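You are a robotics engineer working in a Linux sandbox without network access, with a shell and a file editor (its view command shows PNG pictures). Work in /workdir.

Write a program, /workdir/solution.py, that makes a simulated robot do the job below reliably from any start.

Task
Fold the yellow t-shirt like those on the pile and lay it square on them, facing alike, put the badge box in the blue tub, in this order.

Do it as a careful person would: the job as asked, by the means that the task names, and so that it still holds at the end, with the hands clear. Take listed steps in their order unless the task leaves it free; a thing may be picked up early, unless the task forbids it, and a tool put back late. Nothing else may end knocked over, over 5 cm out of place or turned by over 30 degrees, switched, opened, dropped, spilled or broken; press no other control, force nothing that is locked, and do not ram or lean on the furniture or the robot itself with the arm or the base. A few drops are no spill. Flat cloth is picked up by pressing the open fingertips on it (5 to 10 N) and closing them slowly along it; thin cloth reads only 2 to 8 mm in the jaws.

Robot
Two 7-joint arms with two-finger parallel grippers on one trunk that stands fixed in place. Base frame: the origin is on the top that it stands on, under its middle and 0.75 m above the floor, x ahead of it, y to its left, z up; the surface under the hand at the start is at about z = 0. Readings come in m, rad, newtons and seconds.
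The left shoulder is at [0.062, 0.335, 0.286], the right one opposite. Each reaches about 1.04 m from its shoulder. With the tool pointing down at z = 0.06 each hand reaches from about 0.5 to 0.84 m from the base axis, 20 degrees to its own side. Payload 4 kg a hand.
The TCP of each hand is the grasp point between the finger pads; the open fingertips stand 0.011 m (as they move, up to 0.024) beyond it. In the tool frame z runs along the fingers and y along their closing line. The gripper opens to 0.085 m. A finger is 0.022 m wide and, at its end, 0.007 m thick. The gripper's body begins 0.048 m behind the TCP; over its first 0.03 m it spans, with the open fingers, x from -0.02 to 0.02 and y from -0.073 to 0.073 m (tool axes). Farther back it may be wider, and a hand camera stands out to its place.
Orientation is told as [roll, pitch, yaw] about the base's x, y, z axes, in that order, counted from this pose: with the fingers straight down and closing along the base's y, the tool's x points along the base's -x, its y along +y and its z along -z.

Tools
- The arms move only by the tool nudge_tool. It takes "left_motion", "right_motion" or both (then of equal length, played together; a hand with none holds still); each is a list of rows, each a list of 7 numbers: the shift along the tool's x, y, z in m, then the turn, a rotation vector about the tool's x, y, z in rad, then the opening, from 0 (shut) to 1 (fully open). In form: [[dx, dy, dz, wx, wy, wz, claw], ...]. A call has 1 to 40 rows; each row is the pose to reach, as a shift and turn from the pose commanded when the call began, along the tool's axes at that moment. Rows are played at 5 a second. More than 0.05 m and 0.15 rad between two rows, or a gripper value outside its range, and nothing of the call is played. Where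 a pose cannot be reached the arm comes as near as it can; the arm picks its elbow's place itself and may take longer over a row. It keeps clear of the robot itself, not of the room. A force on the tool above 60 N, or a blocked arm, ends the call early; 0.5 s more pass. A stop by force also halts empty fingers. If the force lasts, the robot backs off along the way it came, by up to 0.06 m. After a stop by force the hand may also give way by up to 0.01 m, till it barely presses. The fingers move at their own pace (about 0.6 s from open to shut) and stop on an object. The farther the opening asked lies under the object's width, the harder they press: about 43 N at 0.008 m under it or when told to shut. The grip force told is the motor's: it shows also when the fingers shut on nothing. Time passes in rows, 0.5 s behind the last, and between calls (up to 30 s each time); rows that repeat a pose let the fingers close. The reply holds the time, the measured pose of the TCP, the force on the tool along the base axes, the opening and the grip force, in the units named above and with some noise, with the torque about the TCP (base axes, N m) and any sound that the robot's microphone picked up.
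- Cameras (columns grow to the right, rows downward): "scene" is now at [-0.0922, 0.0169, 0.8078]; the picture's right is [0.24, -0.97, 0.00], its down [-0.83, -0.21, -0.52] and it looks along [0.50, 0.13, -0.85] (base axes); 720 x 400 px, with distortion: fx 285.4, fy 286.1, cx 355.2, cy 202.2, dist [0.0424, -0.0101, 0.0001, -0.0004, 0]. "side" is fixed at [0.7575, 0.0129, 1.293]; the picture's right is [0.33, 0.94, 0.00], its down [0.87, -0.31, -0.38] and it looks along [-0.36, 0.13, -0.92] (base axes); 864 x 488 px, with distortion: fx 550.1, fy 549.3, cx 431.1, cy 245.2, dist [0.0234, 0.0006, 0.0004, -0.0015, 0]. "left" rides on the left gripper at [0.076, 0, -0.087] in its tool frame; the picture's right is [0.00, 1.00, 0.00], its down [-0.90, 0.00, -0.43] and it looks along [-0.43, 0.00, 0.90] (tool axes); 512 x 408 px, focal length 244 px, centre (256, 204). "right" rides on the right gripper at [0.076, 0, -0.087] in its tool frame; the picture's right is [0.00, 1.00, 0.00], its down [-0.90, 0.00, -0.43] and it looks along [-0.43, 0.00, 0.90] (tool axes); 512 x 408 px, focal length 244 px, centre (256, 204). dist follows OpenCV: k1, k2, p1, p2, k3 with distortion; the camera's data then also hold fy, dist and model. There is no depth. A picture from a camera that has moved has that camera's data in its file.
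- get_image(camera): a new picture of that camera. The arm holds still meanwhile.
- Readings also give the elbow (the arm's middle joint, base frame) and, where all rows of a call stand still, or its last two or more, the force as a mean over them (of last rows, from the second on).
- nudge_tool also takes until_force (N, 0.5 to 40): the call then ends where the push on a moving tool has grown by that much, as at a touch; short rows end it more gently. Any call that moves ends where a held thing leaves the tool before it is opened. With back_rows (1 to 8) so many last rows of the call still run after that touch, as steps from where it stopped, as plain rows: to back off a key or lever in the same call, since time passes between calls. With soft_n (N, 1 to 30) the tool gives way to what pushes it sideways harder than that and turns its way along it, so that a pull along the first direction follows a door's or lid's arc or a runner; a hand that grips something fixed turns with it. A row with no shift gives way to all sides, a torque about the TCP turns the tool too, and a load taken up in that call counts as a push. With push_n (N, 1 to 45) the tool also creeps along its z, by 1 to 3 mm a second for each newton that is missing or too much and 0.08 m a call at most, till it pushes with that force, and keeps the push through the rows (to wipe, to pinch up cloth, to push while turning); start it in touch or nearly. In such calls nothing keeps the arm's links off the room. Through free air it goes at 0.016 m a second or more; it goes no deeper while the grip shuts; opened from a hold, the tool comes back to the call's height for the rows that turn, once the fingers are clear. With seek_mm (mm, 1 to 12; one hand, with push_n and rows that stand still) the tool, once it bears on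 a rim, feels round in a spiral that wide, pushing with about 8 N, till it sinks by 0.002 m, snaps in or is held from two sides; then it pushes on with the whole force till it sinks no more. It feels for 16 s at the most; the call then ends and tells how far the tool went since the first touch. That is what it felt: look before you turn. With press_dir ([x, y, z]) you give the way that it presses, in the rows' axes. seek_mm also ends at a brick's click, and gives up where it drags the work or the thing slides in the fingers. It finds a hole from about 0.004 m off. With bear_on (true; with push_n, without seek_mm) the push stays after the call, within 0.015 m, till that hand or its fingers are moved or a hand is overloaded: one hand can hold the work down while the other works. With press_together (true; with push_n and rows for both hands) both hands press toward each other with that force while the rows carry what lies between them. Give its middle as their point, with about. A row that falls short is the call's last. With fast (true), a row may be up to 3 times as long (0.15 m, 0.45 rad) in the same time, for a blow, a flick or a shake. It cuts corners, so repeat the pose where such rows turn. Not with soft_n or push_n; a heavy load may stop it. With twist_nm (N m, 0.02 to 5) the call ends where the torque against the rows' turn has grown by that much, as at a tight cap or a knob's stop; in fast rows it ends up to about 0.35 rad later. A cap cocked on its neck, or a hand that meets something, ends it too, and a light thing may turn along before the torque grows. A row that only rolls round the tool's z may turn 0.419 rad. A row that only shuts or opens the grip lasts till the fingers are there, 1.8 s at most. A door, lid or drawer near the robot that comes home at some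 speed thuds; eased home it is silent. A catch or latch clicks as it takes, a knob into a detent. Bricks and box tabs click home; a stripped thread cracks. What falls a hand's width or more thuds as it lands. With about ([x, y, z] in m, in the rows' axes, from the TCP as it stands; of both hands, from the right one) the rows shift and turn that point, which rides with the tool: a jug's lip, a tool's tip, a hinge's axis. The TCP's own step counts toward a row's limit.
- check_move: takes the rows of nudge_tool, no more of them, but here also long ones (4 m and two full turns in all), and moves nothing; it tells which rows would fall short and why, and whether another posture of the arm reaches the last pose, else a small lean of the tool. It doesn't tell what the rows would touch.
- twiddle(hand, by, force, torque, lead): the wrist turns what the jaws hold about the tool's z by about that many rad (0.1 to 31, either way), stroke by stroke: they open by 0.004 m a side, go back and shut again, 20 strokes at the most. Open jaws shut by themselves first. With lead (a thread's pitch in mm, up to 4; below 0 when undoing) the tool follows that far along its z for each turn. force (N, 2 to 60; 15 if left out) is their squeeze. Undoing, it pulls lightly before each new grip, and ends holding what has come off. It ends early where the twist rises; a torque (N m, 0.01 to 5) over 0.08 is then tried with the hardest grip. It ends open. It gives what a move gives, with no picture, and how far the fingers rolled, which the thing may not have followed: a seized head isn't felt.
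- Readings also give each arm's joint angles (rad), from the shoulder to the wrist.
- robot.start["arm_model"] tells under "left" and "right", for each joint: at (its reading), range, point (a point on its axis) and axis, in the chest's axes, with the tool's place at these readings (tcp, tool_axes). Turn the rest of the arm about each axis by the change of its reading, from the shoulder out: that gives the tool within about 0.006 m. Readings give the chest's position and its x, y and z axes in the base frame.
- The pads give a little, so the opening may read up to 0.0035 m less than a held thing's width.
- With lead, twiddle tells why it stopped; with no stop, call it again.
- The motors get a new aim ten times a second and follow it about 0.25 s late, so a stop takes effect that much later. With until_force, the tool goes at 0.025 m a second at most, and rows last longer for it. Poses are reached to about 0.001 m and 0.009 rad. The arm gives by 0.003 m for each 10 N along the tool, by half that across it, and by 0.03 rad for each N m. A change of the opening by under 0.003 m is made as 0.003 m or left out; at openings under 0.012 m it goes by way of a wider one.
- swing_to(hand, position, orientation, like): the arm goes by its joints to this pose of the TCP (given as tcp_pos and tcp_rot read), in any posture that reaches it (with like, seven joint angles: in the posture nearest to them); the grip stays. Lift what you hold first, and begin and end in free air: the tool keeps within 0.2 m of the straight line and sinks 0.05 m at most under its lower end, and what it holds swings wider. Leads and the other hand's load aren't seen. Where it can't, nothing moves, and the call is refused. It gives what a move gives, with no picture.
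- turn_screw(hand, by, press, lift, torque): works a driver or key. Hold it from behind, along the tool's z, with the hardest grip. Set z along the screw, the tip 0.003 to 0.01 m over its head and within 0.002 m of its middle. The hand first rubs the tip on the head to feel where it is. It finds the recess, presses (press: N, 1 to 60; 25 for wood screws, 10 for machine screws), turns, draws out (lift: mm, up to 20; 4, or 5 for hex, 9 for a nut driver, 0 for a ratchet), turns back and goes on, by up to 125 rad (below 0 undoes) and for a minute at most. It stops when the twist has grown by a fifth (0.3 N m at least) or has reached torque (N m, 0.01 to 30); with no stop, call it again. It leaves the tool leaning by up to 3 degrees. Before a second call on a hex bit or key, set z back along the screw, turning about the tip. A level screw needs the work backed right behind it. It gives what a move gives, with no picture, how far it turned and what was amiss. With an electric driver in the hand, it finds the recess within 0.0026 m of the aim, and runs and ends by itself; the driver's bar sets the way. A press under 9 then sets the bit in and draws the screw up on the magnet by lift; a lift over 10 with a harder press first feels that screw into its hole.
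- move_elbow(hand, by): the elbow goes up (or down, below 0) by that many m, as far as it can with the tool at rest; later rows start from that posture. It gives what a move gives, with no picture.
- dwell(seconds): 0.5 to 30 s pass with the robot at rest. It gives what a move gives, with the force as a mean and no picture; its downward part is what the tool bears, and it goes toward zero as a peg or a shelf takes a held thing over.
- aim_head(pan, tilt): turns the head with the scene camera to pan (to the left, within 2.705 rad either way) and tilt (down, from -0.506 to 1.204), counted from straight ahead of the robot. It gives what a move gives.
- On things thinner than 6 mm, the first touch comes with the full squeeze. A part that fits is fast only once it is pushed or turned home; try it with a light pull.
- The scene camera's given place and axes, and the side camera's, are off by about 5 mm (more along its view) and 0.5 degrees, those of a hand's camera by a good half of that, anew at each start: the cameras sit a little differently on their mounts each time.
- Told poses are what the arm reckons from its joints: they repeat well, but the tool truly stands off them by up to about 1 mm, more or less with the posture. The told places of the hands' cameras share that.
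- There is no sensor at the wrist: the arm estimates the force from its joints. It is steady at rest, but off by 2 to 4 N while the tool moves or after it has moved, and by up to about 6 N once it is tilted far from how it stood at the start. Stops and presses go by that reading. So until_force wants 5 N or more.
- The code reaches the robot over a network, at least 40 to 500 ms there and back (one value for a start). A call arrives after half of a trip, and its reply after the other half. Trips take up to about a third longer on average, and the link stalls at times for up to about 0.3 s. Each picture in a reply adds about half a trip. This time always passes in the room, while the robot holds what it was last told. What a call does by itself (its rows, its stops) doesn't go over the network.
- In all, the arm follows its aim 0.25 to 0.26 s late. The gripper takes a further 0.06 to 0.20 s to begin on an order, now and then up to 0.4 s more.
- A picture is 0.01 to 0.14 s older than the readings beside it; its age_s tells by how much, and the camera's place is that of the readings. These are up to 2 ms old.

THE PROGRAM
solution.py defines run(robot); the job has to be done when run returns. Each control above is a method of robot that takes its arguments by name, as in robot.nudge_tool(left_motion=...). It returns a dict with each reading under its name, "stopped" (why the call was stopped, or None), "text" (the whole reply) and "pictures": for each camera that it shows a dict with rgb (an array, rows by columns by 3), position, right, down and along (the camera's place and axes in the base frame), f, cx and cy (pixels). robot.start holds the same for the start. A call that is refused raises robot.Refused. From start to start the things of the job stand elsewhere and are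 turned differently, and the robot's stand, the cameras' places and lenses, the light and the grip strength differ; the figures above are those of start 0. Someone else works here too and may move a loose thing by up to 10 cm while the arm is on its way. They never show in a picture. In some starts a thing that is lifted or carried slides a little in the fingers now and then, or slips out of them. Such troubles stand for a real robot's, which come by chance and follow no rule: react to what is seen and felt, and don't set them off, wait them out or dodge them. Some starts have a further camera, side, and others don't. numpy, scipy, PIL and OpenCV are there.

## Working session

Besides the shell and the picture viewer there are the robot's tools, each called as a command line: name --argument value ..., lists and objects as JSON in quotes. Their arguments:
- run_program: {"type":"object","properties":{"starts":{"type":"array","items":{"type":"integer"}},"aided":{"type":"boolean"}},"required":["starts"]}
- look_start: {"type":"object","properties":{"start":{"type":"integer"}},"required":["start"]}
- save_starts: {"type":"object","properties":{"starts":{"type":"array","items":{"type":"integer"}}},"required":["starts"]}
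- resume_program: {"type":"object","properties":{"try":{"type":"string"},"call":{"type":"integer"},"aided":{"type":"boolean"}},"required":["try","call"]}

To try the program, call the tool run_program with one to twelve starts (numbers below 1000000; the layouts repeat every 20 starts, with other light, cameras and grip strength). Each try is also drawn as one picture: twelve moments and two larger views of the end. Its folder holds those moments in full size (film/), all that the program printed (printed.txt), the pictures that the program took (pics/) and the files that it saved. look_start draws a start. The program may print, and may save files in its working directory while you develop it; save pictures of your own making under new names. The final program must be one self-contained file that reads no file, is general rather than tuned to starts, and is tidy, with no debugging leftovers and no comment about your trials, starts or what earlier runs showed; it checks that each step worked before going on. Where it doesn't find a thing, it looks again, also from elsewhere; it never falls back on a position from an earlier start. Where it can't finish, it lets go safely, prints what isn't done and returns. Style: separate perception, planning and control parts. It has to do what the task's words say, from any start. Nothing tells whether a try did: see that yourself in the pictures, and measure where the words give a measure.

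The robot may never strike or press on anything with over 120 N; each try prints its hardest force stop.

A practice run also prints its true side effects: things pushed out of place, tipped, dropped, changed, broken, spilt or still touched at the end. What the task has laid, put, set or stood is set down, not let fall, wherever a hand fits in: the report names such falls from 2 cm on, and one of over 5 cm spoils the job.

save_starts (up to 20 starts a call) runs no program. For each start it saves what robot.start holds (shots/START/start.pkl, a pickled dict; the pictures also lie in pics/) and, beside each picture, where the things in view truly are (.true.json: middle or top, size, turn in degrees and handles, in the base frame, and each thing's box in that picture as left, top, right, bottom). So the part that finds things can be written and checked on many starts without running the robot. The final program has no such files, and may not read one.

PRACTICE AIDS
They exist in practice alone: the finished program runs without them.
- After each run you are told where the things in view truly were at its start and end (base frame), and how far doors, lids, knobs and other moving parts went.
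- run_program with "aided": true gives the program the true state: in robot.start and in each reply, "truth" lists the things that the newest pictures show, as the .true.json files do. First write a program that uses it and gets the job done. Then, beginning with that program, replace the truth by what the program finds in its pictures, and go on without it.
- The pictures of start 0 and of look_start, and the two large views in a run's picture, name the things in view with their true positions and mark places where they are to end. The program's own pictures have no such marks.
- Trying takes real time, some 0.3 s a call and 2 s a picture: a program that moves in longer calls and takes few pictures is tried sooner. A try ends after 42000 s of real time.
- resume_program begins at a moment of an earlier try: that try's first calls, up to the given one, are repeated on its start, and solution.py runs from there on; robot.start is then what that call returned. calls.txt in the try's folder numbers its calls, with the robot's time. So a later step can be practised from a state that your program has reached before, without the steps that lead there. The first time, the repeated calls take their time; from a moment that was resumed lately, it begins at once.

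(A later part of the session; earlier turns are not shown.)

View /workdir/sim/v.png

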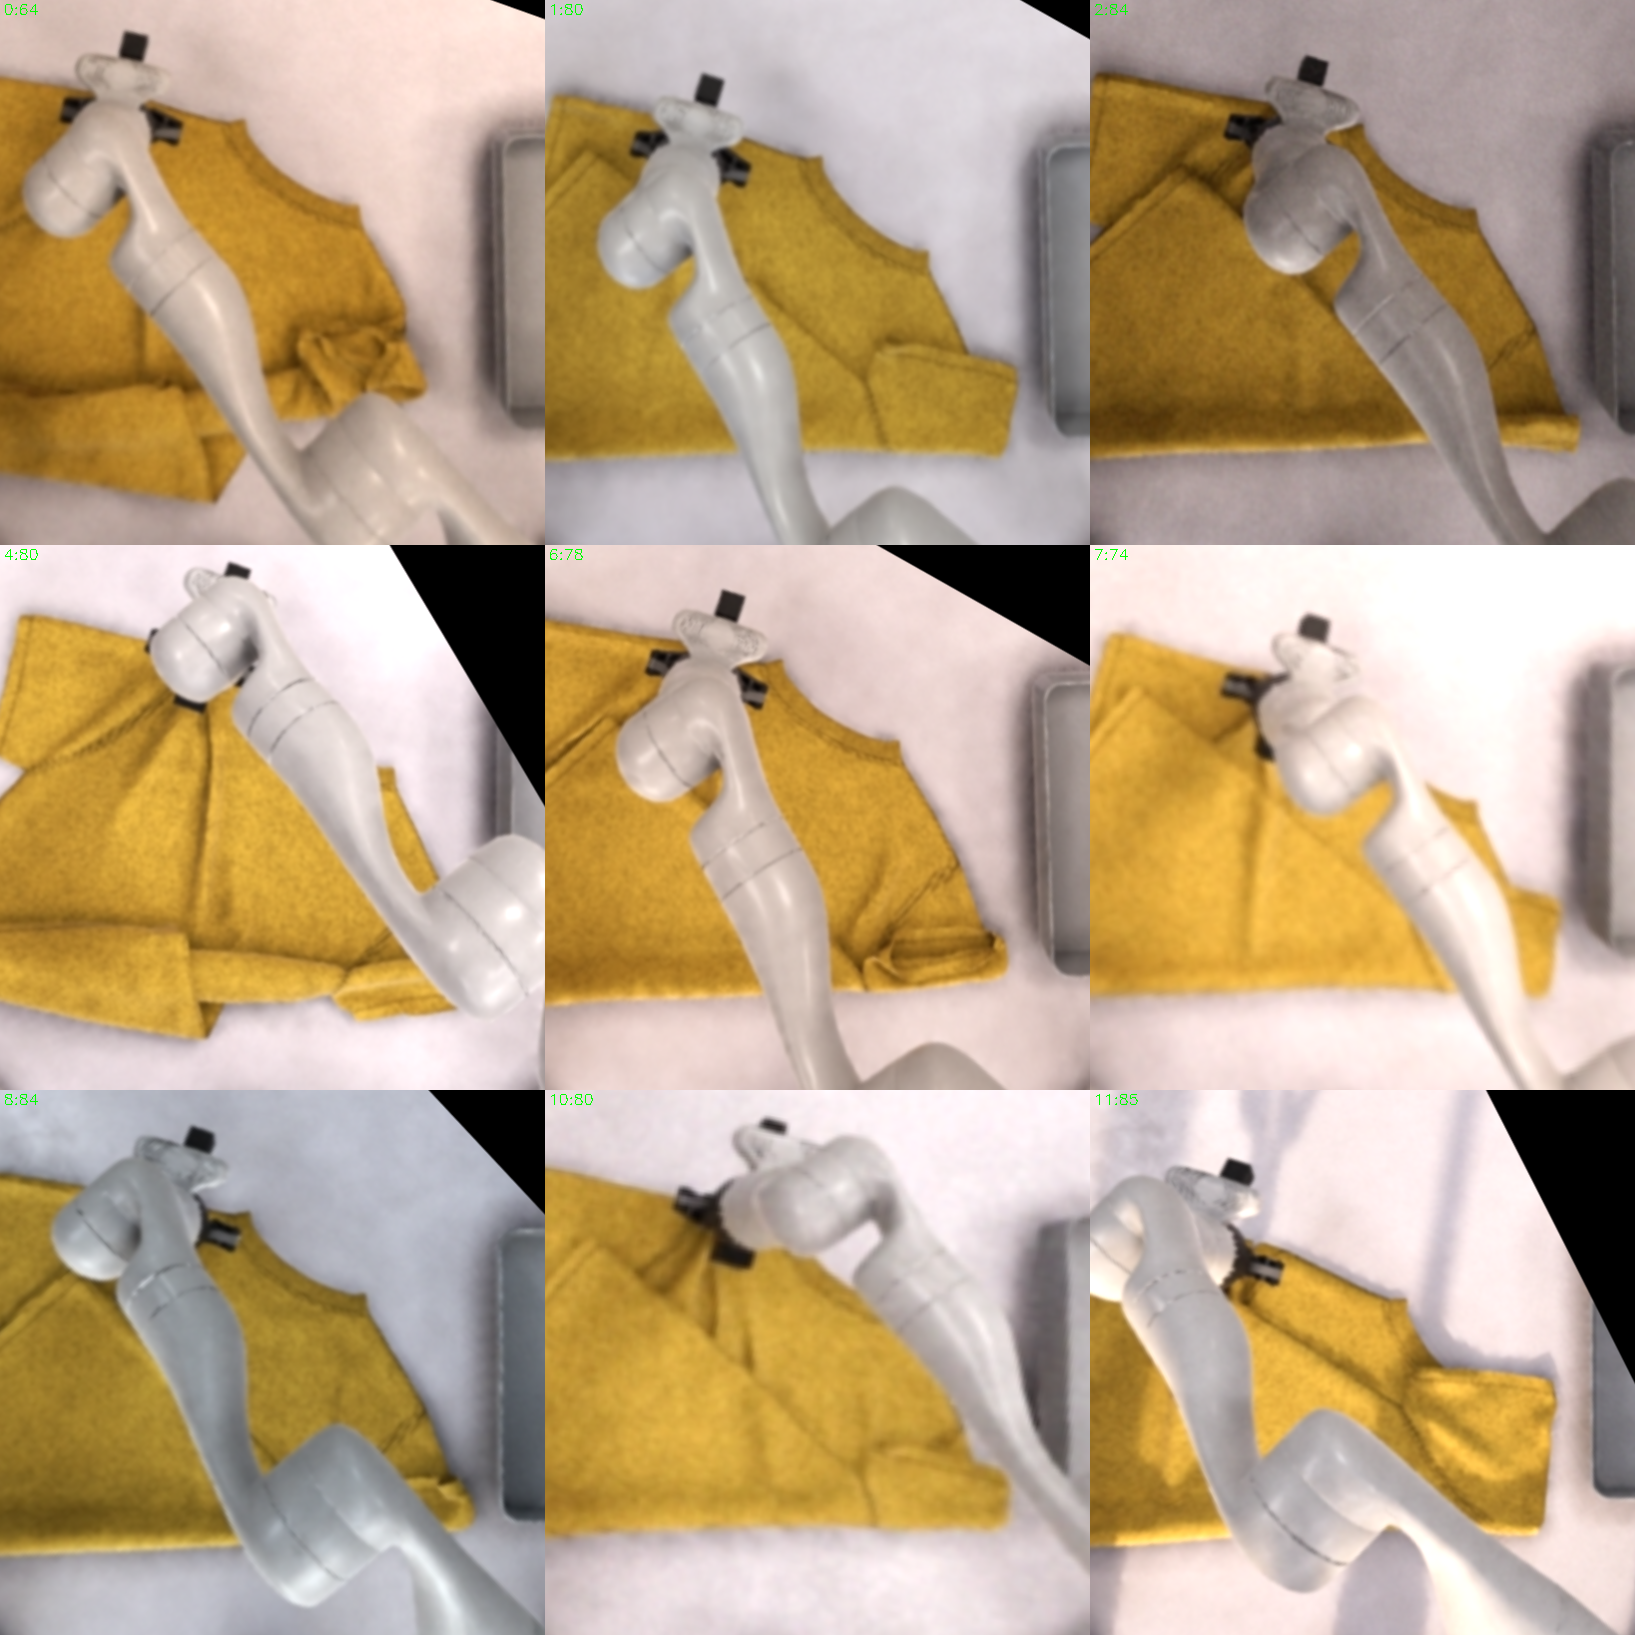

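```bash
cd /workdir; ls; wc -l src/*.py; cat build.sh; cat src/a_head.py src/b_perception.py
```

```text
__pycache__
build.sh
dev
pics
runs
shots
sim
solution.py
src
start0
  163 src/a_head.py
  360 src/b_perception.py
  189 src/c_planning.py
  167 src/d_control.py
  209 src/e_desk.py
  285 src/f_shirt.py
 1373 total
#!/bin/bash
# build.sh            -> final solution.py
# build.sh MIN file   -> dev build with watchdog
cd /workdir
if [ $# -eq 0 ]; then cat src/?_*.py > solution.py
else m=$1; shift; { cat src/?_*.py; echo; echo "DEADLINE = $(( $(date +%s) + m*60 ))"; cat dev/tail.py "$@"; } > solution.py; fi
python3 -m py_compile solution.py && echo built $(date) $(wc -l < solution.py)
"""Fold the yellow t-shirt onto the pile, then put the badge box in the blue tub.

The shirt is lifted and regripped by its lowest point until it hangs from two opposite corners. It
is laid out flat with the print up, and its lower half is folded under. Then it is pinched along one
side fold and let down on the pile in a zigzag, which tucks both sides under. The basket, the pile's
board and the box's tray are slid aside as far as the work needs, and slid back afterwards.

Lengths are in m and angles in degrees, in the base frame, unless said otherwise.
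"""
import cv2
import numpy as np
from scipy import ndimage
from scipy.optimize import least_squares, minimize
from scipy.spatial import cKDTree
from scipy.spatial.transform import Rotation

# ================================================================ what is known beforehand

HANDS = ('left', 'right')
OTHER = {'left': 'right', 'right': 'left'}
SIDE = {'left': 1, 'right': -1}
SHOULDER = {hand: np.array([0.06, 0.33 * SIDE[hand], 0.286]) for hand in HANDS}
HEAD = np.array([-0.16, 0.0, 0.875])
FINGERS_DOWN = np.diag([-1.0, 1.0, -1.0])
OPEN = 0.085
FINGER_WIDTH = 0.022
TIP = 0.024                     # shut fingertips beyond the TCP
CAMERA = np.array([0.076, 0.0, -0.111])     # a hand's camera in the tool's axes, from the fingertips
SIGHT = np.array([-0.2, 0.0, 1.0])          # the middle of what it sees past the fingers
UPPER_ARM, FOREARM, WRIST_TO_TIP = 0.421, 0.314, 0.334
WRIST_REACH = (0.30, 0.705)     # easy distances from shoulder to wrist
WRIST_BEND, WRIST_ROLL = 103.0, 150.0
ROW_TIME = 0.2

TABLE = np.array([[0.0, -0.44], [0.74, 0.92]])      # nearest right and farthest left corner
BASKET = (0.31, 0.24, 0.06)
BOARD = (0.39, 0.32, 0.006)     # under the pile
BOX = (0.075, 0.05, 0.03)
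TRAY = (0.105, 0.085, 0.009)
TUB = (0.15, 0.11, 0.035)
FLOOR_THICKNESS = 0.004         # of the tray and the tub

# Half the outline of the flat shirt as (u, v): u from the middle outward, v from the neck downward.
PATTERN = np.array([(0.0, 0.03), (0.04, 0.024), (0.074, 0.0), (0.201, 0.055), (0.367, 0.174),
                    (0.275, 0.298), (0.24, 0.281), (0.232, 0.45), (0.228, 0.675)])
NECK, SLEEVE_TIP, ARMPIT, HEM_CORNER = PATTERN[[2, 4, 6, 8]]
SHIRT_LENGTH = HEM_CORNER[1]
SLEEVE_GRIP = 0.25              # u at which a sleeve's top edge is pinched


class Trouble(Exception):
    """A step did not work out."""


# ================================================================ geometry

def norm(vector):
    return float(np.linalg.norm(vector))


def unit(vector):
    return np.asarray(vector, float) / (norm(vector) + 1e-12)


def heading(vector):
    return float(np.degrees(np.arctan2(vector[1], vector[0])))


def direction(angle):
    return np.array([np.cos(np.radians(angle)), np.sin(np.radians(angle))])


def wrap(angle, period=360.0):
    return (angle + period / 2) % period - period / 2


def at_height(points, z):
    points = np.asarray(points, float)[..., :2]
    return np.concatenate([points, np.full(points.shape[:-1] + (1,), float(z))], -1)


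def along_outline(corners, spacing):
    """Evenly spaced points on a closed polygon."""
    sides = zip(corners, np.roll(corners, -1, 0))
    return np.vstack([np.linspace(a, b, max(1, round(norm(b - a) / spacing)), endpoint=False) for a, b in sides])


class Place:
    """A flat thing's own axes on the table: the first points to `angle`, the second to its left."""

    def __init__(self, x, y, angle):
        self.origin = np.array([x, y], float)
        self.angle = float(angle)
        self.axes = np.array([direction(angle), direction(angle + 90)])

    def world(self, points):
        return self.origin + np.asarray(points, float) @ self.axes

    def local(self, points):
        return (np.asarray(points, float)[..., :2] - self.origin) @ self.axes.T


class Block(Place):
    """An upright box-shaped thing."""

    def __init__(self, x, y, angle, size, foot=0.0):
        super().__init__(x, y, angle)
        self.size = np.array(size, float)
        self.foot, self.top = foot, foot + size[2]

    def corners(self, margin=0.0):
        return self.world(np.array([(1, 1), (-1, 1), (-1, -1), (1, -1)]) * (self.size[:2] / 2 + margin))

    def vertices(self):
        return np.vstack([at_height(self.corners(), z) for z in (self.foot, self.top)])

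    def covers(self, points, margin=0.0):
        return (abs(self.local(points)) < self.size[:2] / 2 + margin).all(-1)


class Warp:
    """Where the points of a spread shirt lie: a gently bent map from (u, v) to the table."""

    def __init__(self, weights):
        self.weights = weights
        self.angle = heading(weights[1])
        self.stretch = float(np.linalg.det(weights[1:3]))

    @staticmethod
    def terms(points):
        u, v = np.moveaxis(np.asarray(points, float) - ARMPIT * (0, 1), -1, 0)
        return np.stack([np.ones_like(u), u, v, u * v, u * u, v * v], -1)

    def world(self, points):
        return self.terms(points) @ self.weights


def way(place, point, step):
    """The direction on the table of a step from one of the shirt's points."""
    return unit(place.world(point + 0.01 * np.asarray(step)) - place.world(point))


def rigid_copy(shape, points):
    """A shape shifted and turned to lie as near to some points as it can."""
    own, other = ((p - p.mean(0)) @ (1, 1j) for p in (shape, points))
    return Place(*points.mean(0), np.angle(other @ own.conj(), deg=True)).world(shape - shape.mean(0))


def shirt_outline(length=SHIRT_LENGTH, sleeves=True):
    """The flat shirt's outline down to a given length."""
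    sleeve = PATTERN[4:6] if sleeves else [(SLEEVE_GRIP, top_edge(SLEEVE_GRIP))]
    half = np.vstack([PATTERN[:4], sleeve, ARMPIT, (side_seam(length), length)])
    return np.vstack([half, half[:0:-1] * (-1, 1)])


def side_seam(v):
    return float(np.interp(v, PATTERN[6:, 1], PATTERN[6:, 0]))


def top_edge(u):
    return float(np.interp(abs(u), PATTERN[:5, 0], PATTERN[:5, 1]))


# ================================================================ perception

CELL = 0.002
PRINT = Block(0.0, 0.21, 0.0, (0.14, 0.12, 0.0))       # on the shirt's front, in (u, v)
EDGE_DROP = 0.014               # the rounded edges of a folded shirt lie this far under its top


def yellowness(rgb):
    r, g, b = np.moveaxis(rgb, -1, 0)
    return (np.minimum(r, g) - b) / (np.maximum(r, g) + 10) * (g < 1.1 * r)


def is_yellow(rgb):
    return yellowness(rgb) > 0.3


def is_red(rgb):
    r, g, b = np.moveaxis(rgb, -1, 0)
    return (r > 1.7 * g + 8) & (r > 1.6 * b + 8) & (g - b < 0.3 * (r - b))


def is_blue(rgb):
    r, g, b = np.moveaxis(rgb, -1, 0)
    return (b > 1.7 * r + 8) & (b > 1.15 * g)


def largest_patch(mask, least=1):
    """The largest connected patch of a mask; empty if it has fewer than `least` cells."""
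    labels, count = ndimage.label(mask)
    sizes = np.bincount(labels.ravel(), minlength=2)[1:]
    return labels == (1 + sizes.argmax() if count and sizes.max() >= least else -1)


def grid(low, high, cell):
    """Points of the table's plane, indexed by x and then y."""
    return np.stack(np.meshgrid(*(np.arange(a, b, cell) for a, b in zip(low, high)), indexing='ij'), -1)


def fill_polygon(shape, corners):
    """A mask of the polygon whose corners are given as (row, column)."""
    mask = np.zeros(shape, np.uint8)
    cv2.fillPoly(mask, [np.rint(corners[:, ::-1] * 16).astype(np.int32)], 1, shift=4)
    return mask > 0


def overlap(a, b):
    return (a & b).sum() / max((a | b).sum(), 1)


class View:
    """A picture with its camera. `clear` tells the pixels that no limb hides.

    For a camera on a hand, `gap` is the opening of that hand's fingers.
    """

    def __init__(self, picture, limbs, gap=None):
        self.on_hand = gap is not None
        self.rgb = cv2.GaussianBlur(np.asarray(picture['rgb'], np.float32), (0, 0), 0.7)
        self.position = np.array(picture['position'], float)
        self.axes = np.array([picture['right'], picture['down'], picture['along']], float)
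        self.focal = np.array([picture['f'], picture.get('fy', picture['f'])], float)
        self.centre = np.array([picture['cx'], picture['cy']], float)
        self.distortion = np.array(picture.get('dist', np.zeros(5)), float)
        height, width = self.rgb.shape[:2]
        pixels = np.dstack(np.meshgrid(np.arange(1.5, width, 4), np.arange(1.5, height, 4)))
        flat = cv2.undistortPoints(((pixels - self.centre) / self.focal).reshape(-1, 1, 2), np.eye(3), self.distortion)
        across, down = np.moveaxis(flat.reshape(pixels.shape), -1, 0)
        rays = np.dstack([across, down, np.ones_like(down)]) @ self.axes
        rays /= np.linalg.norm(rays, axis=-1, keepdims=True)
        hidden = np.zeros(down.shape, bool)
        if self.on_hand:
            hidden = (down > 0.115) & ((abs(across) > 3.6 * gap - 0.03) | (down > 0.5))
        for a, b, radius in limbs:
            for offset in np.linspace(a, b, 12) - self.position:
                hidden |= rays @ offset > np.sqrt(max(offset @ offset - radius ** 2, 0))
        self.clear = cv2.resize(np.uint8(~hidden), (width, height), interpolation=cv2.INTER_NEAREST)

    def project(self, points):
        local = (np.asarray(points, float) - self.position) @ self.axes.T
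        x, y = np.moveaxis(np.clip(local[..., :2] / np.maximum(local[..., 2:], 1e-6), -20, 20), -1, 0)
        k1, k2, p1, p2, k3 = self.distortion
        square = np.minimum(x * x + y * y, 3.5)
        gain = 1 + square * (k1 + square * (k2 + square * k3))
        return np.stack([x * gain + 2 * p1 * x * y + p2 * (square + 2 * x * x),
                         y * gain + 2 * p2 * x * y + p1 * (square + 2 * y * y)], -1) * self.focal + self.centre

    def sample(self, points, image=None):
        """The picture's colours, or another image's values, at a two-dimensional array of points."""
        pixels = self.project(points).astype(np.float32)
        return cv2.remap(self.rgb if image is None else image, pixels, None, cv2.INTER_LINEAR)

    def sees(self, points):
        return self.sample(points, self.clear.astype(np.float32)) > 0.99

    def without(self, block):
        """The picture with a block blacked out."""
        rim = along_outline(block.corners(0.012), 0.02)
        points = np.vstack([at_height(rim, z) for z in (block.foot, block.top + 0.012)])
        points = points[(points - self.position) @ self.axes[2] > 0.05]
        if len(points) < 3:
            return self.rgb
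        hull = cv2.convexHull(self.project(points).astype(np.float32))[:, 0]
        return self.rgb * ~fill_polygon(self.clear.shape, hull[:, ::-1])[..., None]


# ---------------------------------------------------------------- rigid things

def find_block(view, colour, size, foot, zone):
    """Fit a block's silhouette to the largest patch of a colour within a zone of the table, or None."""
    points = grid(*zone, CELL)
    tops = at_height(points, foot + size[2])
    coloured = colour(view.sample(tops)) & view.sees(tops)
    closed = ndimage.binary_closing(np.pad(coloured, 6), iterations=5)[6:-6, 6:-6]
    patch = largest_patch(ndimage.binary_opening(closed, iterations=5), 0.3 * size[0] * size[1] / CELL ** 2)
    if not patch.any():
        return None
    patch = ndimage.binary_dilation(patch, iterations=3) & coloured
    hull = cv2.convexHull(points[patch].astype(np.float32))[:, 0]
    normals = direction(np.arange(0, 360, 5)).T
    extents = (hull @ normals.T).max(0) + CELL / 2

    def misfit(p):
        rays = Block(*p[:3], size, foot).vertices() - view.position
        seen = view.position[:2] + rays[:, :2] * (foot + size[2] - view.position[2]) / rays[:, 2:]
        return (seen @ normals.T).max(0) - p[3] - extents     # p[3] allows for blur and round corners

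    best = min((least_squares(misfit, [*hull.mean(0), angle, 0], loss='soft_l1', f_scale=0.002, x_scale='jac')
                for angle in (-60, 0, 60)), key=lambda result: result.cost)
    found = Block(*best.x[:2], wrap(best.x[2], 180), size, foot)
    whole = view.sees(at_height(found.corners(0.004), found.top)[None]).all()
    return found if whole and np.median(abs(best.fun)) < 0.004 and abs(best.x[3]) < 0.09 * size[0] else None


def find_rim(view, size, near, reach, angles):
    """The rectangular rim near a point along which the picture gets darker inward, or None."""
    cell = 0.003 if size[0] > 0.2 else 0.0015
    extent = reach + norm(size[:2]) / 2 + 0.01
    points = at_height(grid(near - extent, near + extent, cell), size[2])
    shade = np.log(view.sample(points).max(-1) + 10)
    slopes = [ndimage.gaussian_filter(shade, 1.0, order=order) for order in ((1, 0), (0, 1))]
    usable = ndimage.binary_erosion(view.sees(points), iterations=3) & ~ndimage.binary_dilation(
        is_red(view.sample(points)) | is_yellow(view.sample(points)), iterations=3)
    steps = np.arange(-reach, reach + 1e-9, cell)
    first = int(round((extent - reach) / cell))
    best = (0.0, None)
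    for angle in angles:
        corners = Block(0, 0, angle, size).corners(-cell)
        scores = []
        for a, b in zip(corners, np.roll(corners, -1, 0)):
            outward = unit(a + b)
            slope = (slopes[0] * outward[0] + slopes[1] * outward[1]) * usable
            edge = np.maximum(slope / (abs(slope) + 0.06), -0.1)
            cells = np.rint(np.linspace(0.88 * a + 0.12 * b, 0.12 * a + 0.88 * b, 20) / cell).astype(int) + first
            scores.append(np.mean([edge[i:i + len(steps), j:j + len(steps)] for i, j in cells], 0))
        score = np.mean(scores, 0)
        i, j = np.unravel_index(score.argmax(), score.shape)
        if score[i, j] > best[0]:
            best = (score[i, j], Block(near[0] + steps[i], near[1] + steps[j], angle, size))
    return best[1] if best[0] > 0.3 else None


def find_pile(view, zone, top):
    """The rectangle round the folded shirts, with its first axis from the collar to the fold, or None."""
    points = grid(*zone, CELL)
    edges = at_height(points, top - EDGE_DROP)
    yellow = ndimage.binary_opening(is_yellow(view.sample(edges)) & view.sees(edges), iterations=3)
    patch = ndimage.binary_fill_holes(largest_patch(yellow, 0.04 / CELL ** 2))
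    if not patch.any():
        return None
    centre, sides, angle = cv2.minAreaRect(points[patch].astype(np.float32))
    pile = Block(*centre, angle + 90 * (sides[1] > sides[0]), (max(sides) + CELL, min(sides) + CELL, top))
    whole = view.sees(at_height(pile.corners(0.004), top - EDGE_DROP)[None]).all()
    marks = find_print(view, pile)
    if not whole or marks is None or patch.sum() * CELL ** 2 < 0.8 * sides[0] * sides[1]:
        return None
    lettering, stripe = pile.local(marks)
    return Block(*centre, wrap(pile.angle + 180 * (stripe[0] < lettering[0])), pile.size)


def find_print(view, pile):
    """The middles of the topmost print and of the red stripe under its lettering, or None."""
    points = pile.world(grid(-0.36 * pile.size[:2], 0.36 * pile.size[:2], CELL))
    colours = view.sample(at_height(points, pile.top))
    ink = ndimage.binary_opening(~is_yellow(colours))
    stripe = largest_patch(colours[..., 0] > 1.9 * colours[..., 1], 10)
    return np.array([points[ink].mean(0), points[stripe].mean(0)]) if ink.any() and stripe.any() else None


# ---------------------------------------------------------------- the hanging shirt

def hanging_cloth(view, grip, pile):
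    """The points that look like cloth on the upright plane through a grip that faces the camera."""
    across = direction(heading(grip - view.position) + 90)
    plane = grid((-0.25, 0.04), (0.25, grip[2]), 0.003)
    points = np.dstack([grip[:2] + plane[..., :1] * across, plane[..., 1]])
    return points[largest_patch(ndimage.binary_opening(is_yellow(view.sample(points, view.without(pile)))), 60)]


def lowest_part(cloth, rise):
    """The middle of the lowest lobe of hanging cloth, `rise` above its end."""
    end = cloth[cloth[:, 2] < cloth[:, 2].min() + 0.004].mean(0)
    level = cloth[abs(cloth[:, 2] - end[2] - rise) < 0.004]
    apart = np.linalg.norm(level - end, axis=1)
    return level[apart < apart.min() + 0.012].mean(0)


def hanging_tip(level_view, head_view, grip, pile, rise):
    """Where to grip the lowest lobe: a level view gives the line to it, the head how far along."""
    cloth = hanging_cloth(level_view, grip, pile)
    if not len(cloth):
        return None
    spot = lowest_part(cloth, rise)
    offsets = np.arange(-0.14, 0.14, 0.002)
    line = spot + np.outer(offsets, unit(spot - level_view.position))
    for slack in (0.0, 0.01, 0.025):
        hits = is_yellow(head_view.sample(line[None] + (0, 0, slack), head_view.without(pile)))
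        run = np.flatnonzero(largest_patch(hits[0], 4))
        if len(run):
            return line[min((run[0] + run[-1]) // 2, run[0] + 12)]
    return None


# ---------------------------------------------------------------- the shirt on the table

class Cloth:
    """The shirt on the table as seen from above, each spot taken from the best view of it."""

    def __init__(self, views, pile, height=0.004):
        self.points = grid(*TABLE, CELL)
        points = at_height(self.points, height)
        colours = np.zeros(points.shape, np.float32)
        coarseness = np.full(points.shape[:2], np.inf)
        for view in views:
            distance = np.linalg.norm(points - view.position, axis=-1) * (1 if view.on_hand else 10)
            better = view.sees(points) & (distance < coarseness)
            colours[better] = view.sample(points, view.without(pile))[better]
            coarseness[better] = distance[better]
        self.seen = np.isfinite(coarseness)
        yellow = ndimage.binary_opening(is_yellow(colours), iterations=2)
        self.mask = ndimage.binary_fill_holes(largest_patch(yellow, 0.004 / CELL ** 2))
        self.ink = ndimage.binary_opening(self.mask & ~yellow & self.seen)
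        self.area = self.mask.sum() * CELL ** 2
        outside = np.pad(self.seen & ~self.mask, 1)
        self.outside_by = CELL * (ndimage.distance_transform_edt(~self.mask)
                                  - ndimage.distance_transform_edt(~outside)[1:-1, 1:-1])
        self.sure = ndimage.binary_erosion(self.seen, iterations=3)

    def _read(self, layer, points):
        cells = (np.asarray(points, float) - TABLE[0]) / CELL
        return ndimage.map_coordinates(layer, np.atleast_2d(cells).T, output=float, order=1, mode='nearest')

    def distance(self, points):
        """How far points lie outside the cloth; negative on it."""
        return self._read(self.outside_by, points)

    def thickest_spot(self):
        return self.points.reshape(-1, 2)[ndimage.distance_transform_edt(self.mask).argmax()]

    def edge(self, point, outward, reach=0.06):
        """Where the cloth ends on the way outward through a point."""
        line = point + np.outer(np.arange(reach, -reach, -0.001), outward)
        return line[np.argmax(np.r_[self.distance(line)[:-1] < 0, True])]

    def cover(self, polygons, step=1):
        """The seen cells that polygons cover, on every `step`-th cell."""
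        seen = self.seen[::step, ::step]
        masks = [fill_polygon(seen.shape, (polygon - TABLE[0]) / (CELL * step)) for polygon in polygons]
        return np.any(masks, 0) & seen

    def match(self, polygons):
        return overlap(self.cover(polygons, 3), self.mask[::3, ::3])

    def _bend(self, angle, length):
        """Bend the shirt's outline onto the cloth's edge, starting from a given angle."""
        def marked(points, normals):
            return np.c_[points, 0.03 * normals]

        def facing(points):
            steps = np.roll(points, -1, 0) - np.roll(points, 1, 0)
            return np.c_[steps[:, 1], -steps[:, 0]] / np.linalg.norm(steps, axis=1)[:, None]

        rim = max(cv2.findContours(self.mask.view(np.uint8), cv2.RETR_EXTERNAL, cv2.CHAIN_APPROX_NONE)[0], key=len)
        cells = tuple(rim[::5, 0, ::-1].T)
        edge, normals = (layer[self.sure[cells]] for layer in (self.points[cells], facing(self.points[cells])))
        edge_tree = cKDTree(marked(edge, normals))
        trunk, full = (along_outline(shirt_outline(length, sleeves), 0.01) for sleeves in (False, True))
        firm = np.flatnonzero((abs(trunk[:, 0]) < ARMPIT[0] - 0.01) | (trunk[:, 1] > ARMPIT[1]))
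        terms, anchors = Warp.terms(np.vstack([trunk, full])), np.kron(Warp.terms(trunk), np.eye(2))
        spots = Place(*self.points[self.mask].mean(0), angle).world(np.vstack([trunk, full]) - full.mean(0))
        for scale, stiffness in np.geomspace((0.06, 1.0), (0.008, 0.2), 24):
            marks = marked(spots, np.vstack([facing(part) for part in np.split(spots, [len(trunk)])]))
            shown = firm[self._read(self.sure.view(np.uint8), spots[firm]) > 0.5]
            (to_edge, partners), (to_outline, owners) = edge_tree.query(marks[shown]), cKDTree(marks).query(edge_tree.data)
            own, seen = np.r_[shown, owners], np.r_[partners, np.arange(len(edge))]
            pulls = normals[seen] / np.hypot(1, np.r_[to_edge, to_outline] / scale)[:, None]
            rows = (terms[own][:, :, None] * pulls[:, None]).reshape(len(own), -1)
            goals = np.r_[(edge[seen] * pulls).sum(1), stiffness * rigid_copy(trunk, spots[:len(trunk)]).ravel()]
            weights = np.linalg.lstsq(np.vstack([rows, stiffness * anchors]), goals, rcond=None)[0].reshape(-1, 2)
            spots = terms @ weights
        return Warp(weights)

    def find(self, length):
        """The best fit of the shirt down to a given length, and its match; sleeves may lie anyhow."""
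        fits = []
        for angle in (0, 180):
            warp = self._bend(angle, length)
            trunk, full = (self.cover([warp.world(along_outline(shirt_outline(length, sleeves), 0.03))])
                           for sleeves in (False, True))
            fits.append((warp, overlap(trunk, self.mask & (trunk | ~full))))
        return max(fits, key=lambda fit: fit[1] - 0.2 * abs(fit[0].stretch - 1) + 0.1 * self.shows_print(fit[0]))

    def shows_print(self, place):
        return (self.ink & self.cover([place.world(PRINT.corners(0.03))])).sum() * CELL ** 2 > 0.0015


def assess(cloth, pile):
    """How the shirt lies, and its place: 'halved', 'flat' (print up), 'open' (spread somehow) or 'heap'."""
    if cloth.area < 0.12:
        return 'heap', None
    place, match = cloth.find(pile.size[0])
    if match > 0.88 and 0.68 < place.stretch < 1.2 and cloth.shows_print(place) and abs(wrap(place.angle)) < 25:
        return 'halved', place
    place, match = cloth.find(SHIRT_LENGTH)
    if match < 0.82 or place.stretch < 0.65 or abs(wrap(place.angle, 180)) > 30:
        return 'heap', None
    return 'flat' if match > 0.88 and place.stretch > 0.72 and cloth.shows_print(place) else 'open', place


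def doubled_outline(place, point, line):
    """The two leaves of a shirt that is folded along a line through a point toward the line's right."""
    outline = place.world(along_outline(shirt_outline(), 0.02))
    leftward = direction(line + 90)
    offset = ((outline - point) @ leftward)[:, None]
    return [outline - np.maximum(offset, 0) * leftward, outline - (offset + np.maximum(offset, 0)) * leftward]


def find_doubled_shirt(cloth, grips):
    """Fit a shirt that lies folded beyond the line between two grips, one of them on a hem corner.

    Gives the match, the hand at the hem, the angle between that corner's side seam and the fold, and
    the places of the leaf with that seam and of the other leaf.
    """
    line = heading(grips['left'] - grips['right'])
    fits = []
    for hand in HANDS:
        def leaf(p, flip=1):
            side = SIDE[hand] * flip
            corner = Place(*grips[hand][:2], line).world(p[:2] * (0.001, 0.001 * flip))
            angle = line - 90 * SIDE[hand] + side * p[2]
            return Place(*Place(*corner, angle).world((0.015 - HEM_CORNER) * (side, 1)), angle)

        def mismatch(p):
            return (norm(p[:2]) / 150) ** 2 - cloth.match(doubled_outline(leaf(p), grips[hand][:2], line))

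        start = min((np.array([0.0, 0.0, angle]) for angle in range(0, 61, 5)), key=mismatch)
        best = minimize(mismatch, start, method='Nelder-Mead',
                        options={'initial_simplex': start + np.vstack([np.zeros(3), np.diag([20, 20, 4])]),
                                 'xatol': 1, 'fatol': 0.002})
        fits.append((-best.fun, hand, best.x[2], leaf(best.x), leaf(best.x, -1)))
    return max(fits, key=lambda fit: fit[0])
```

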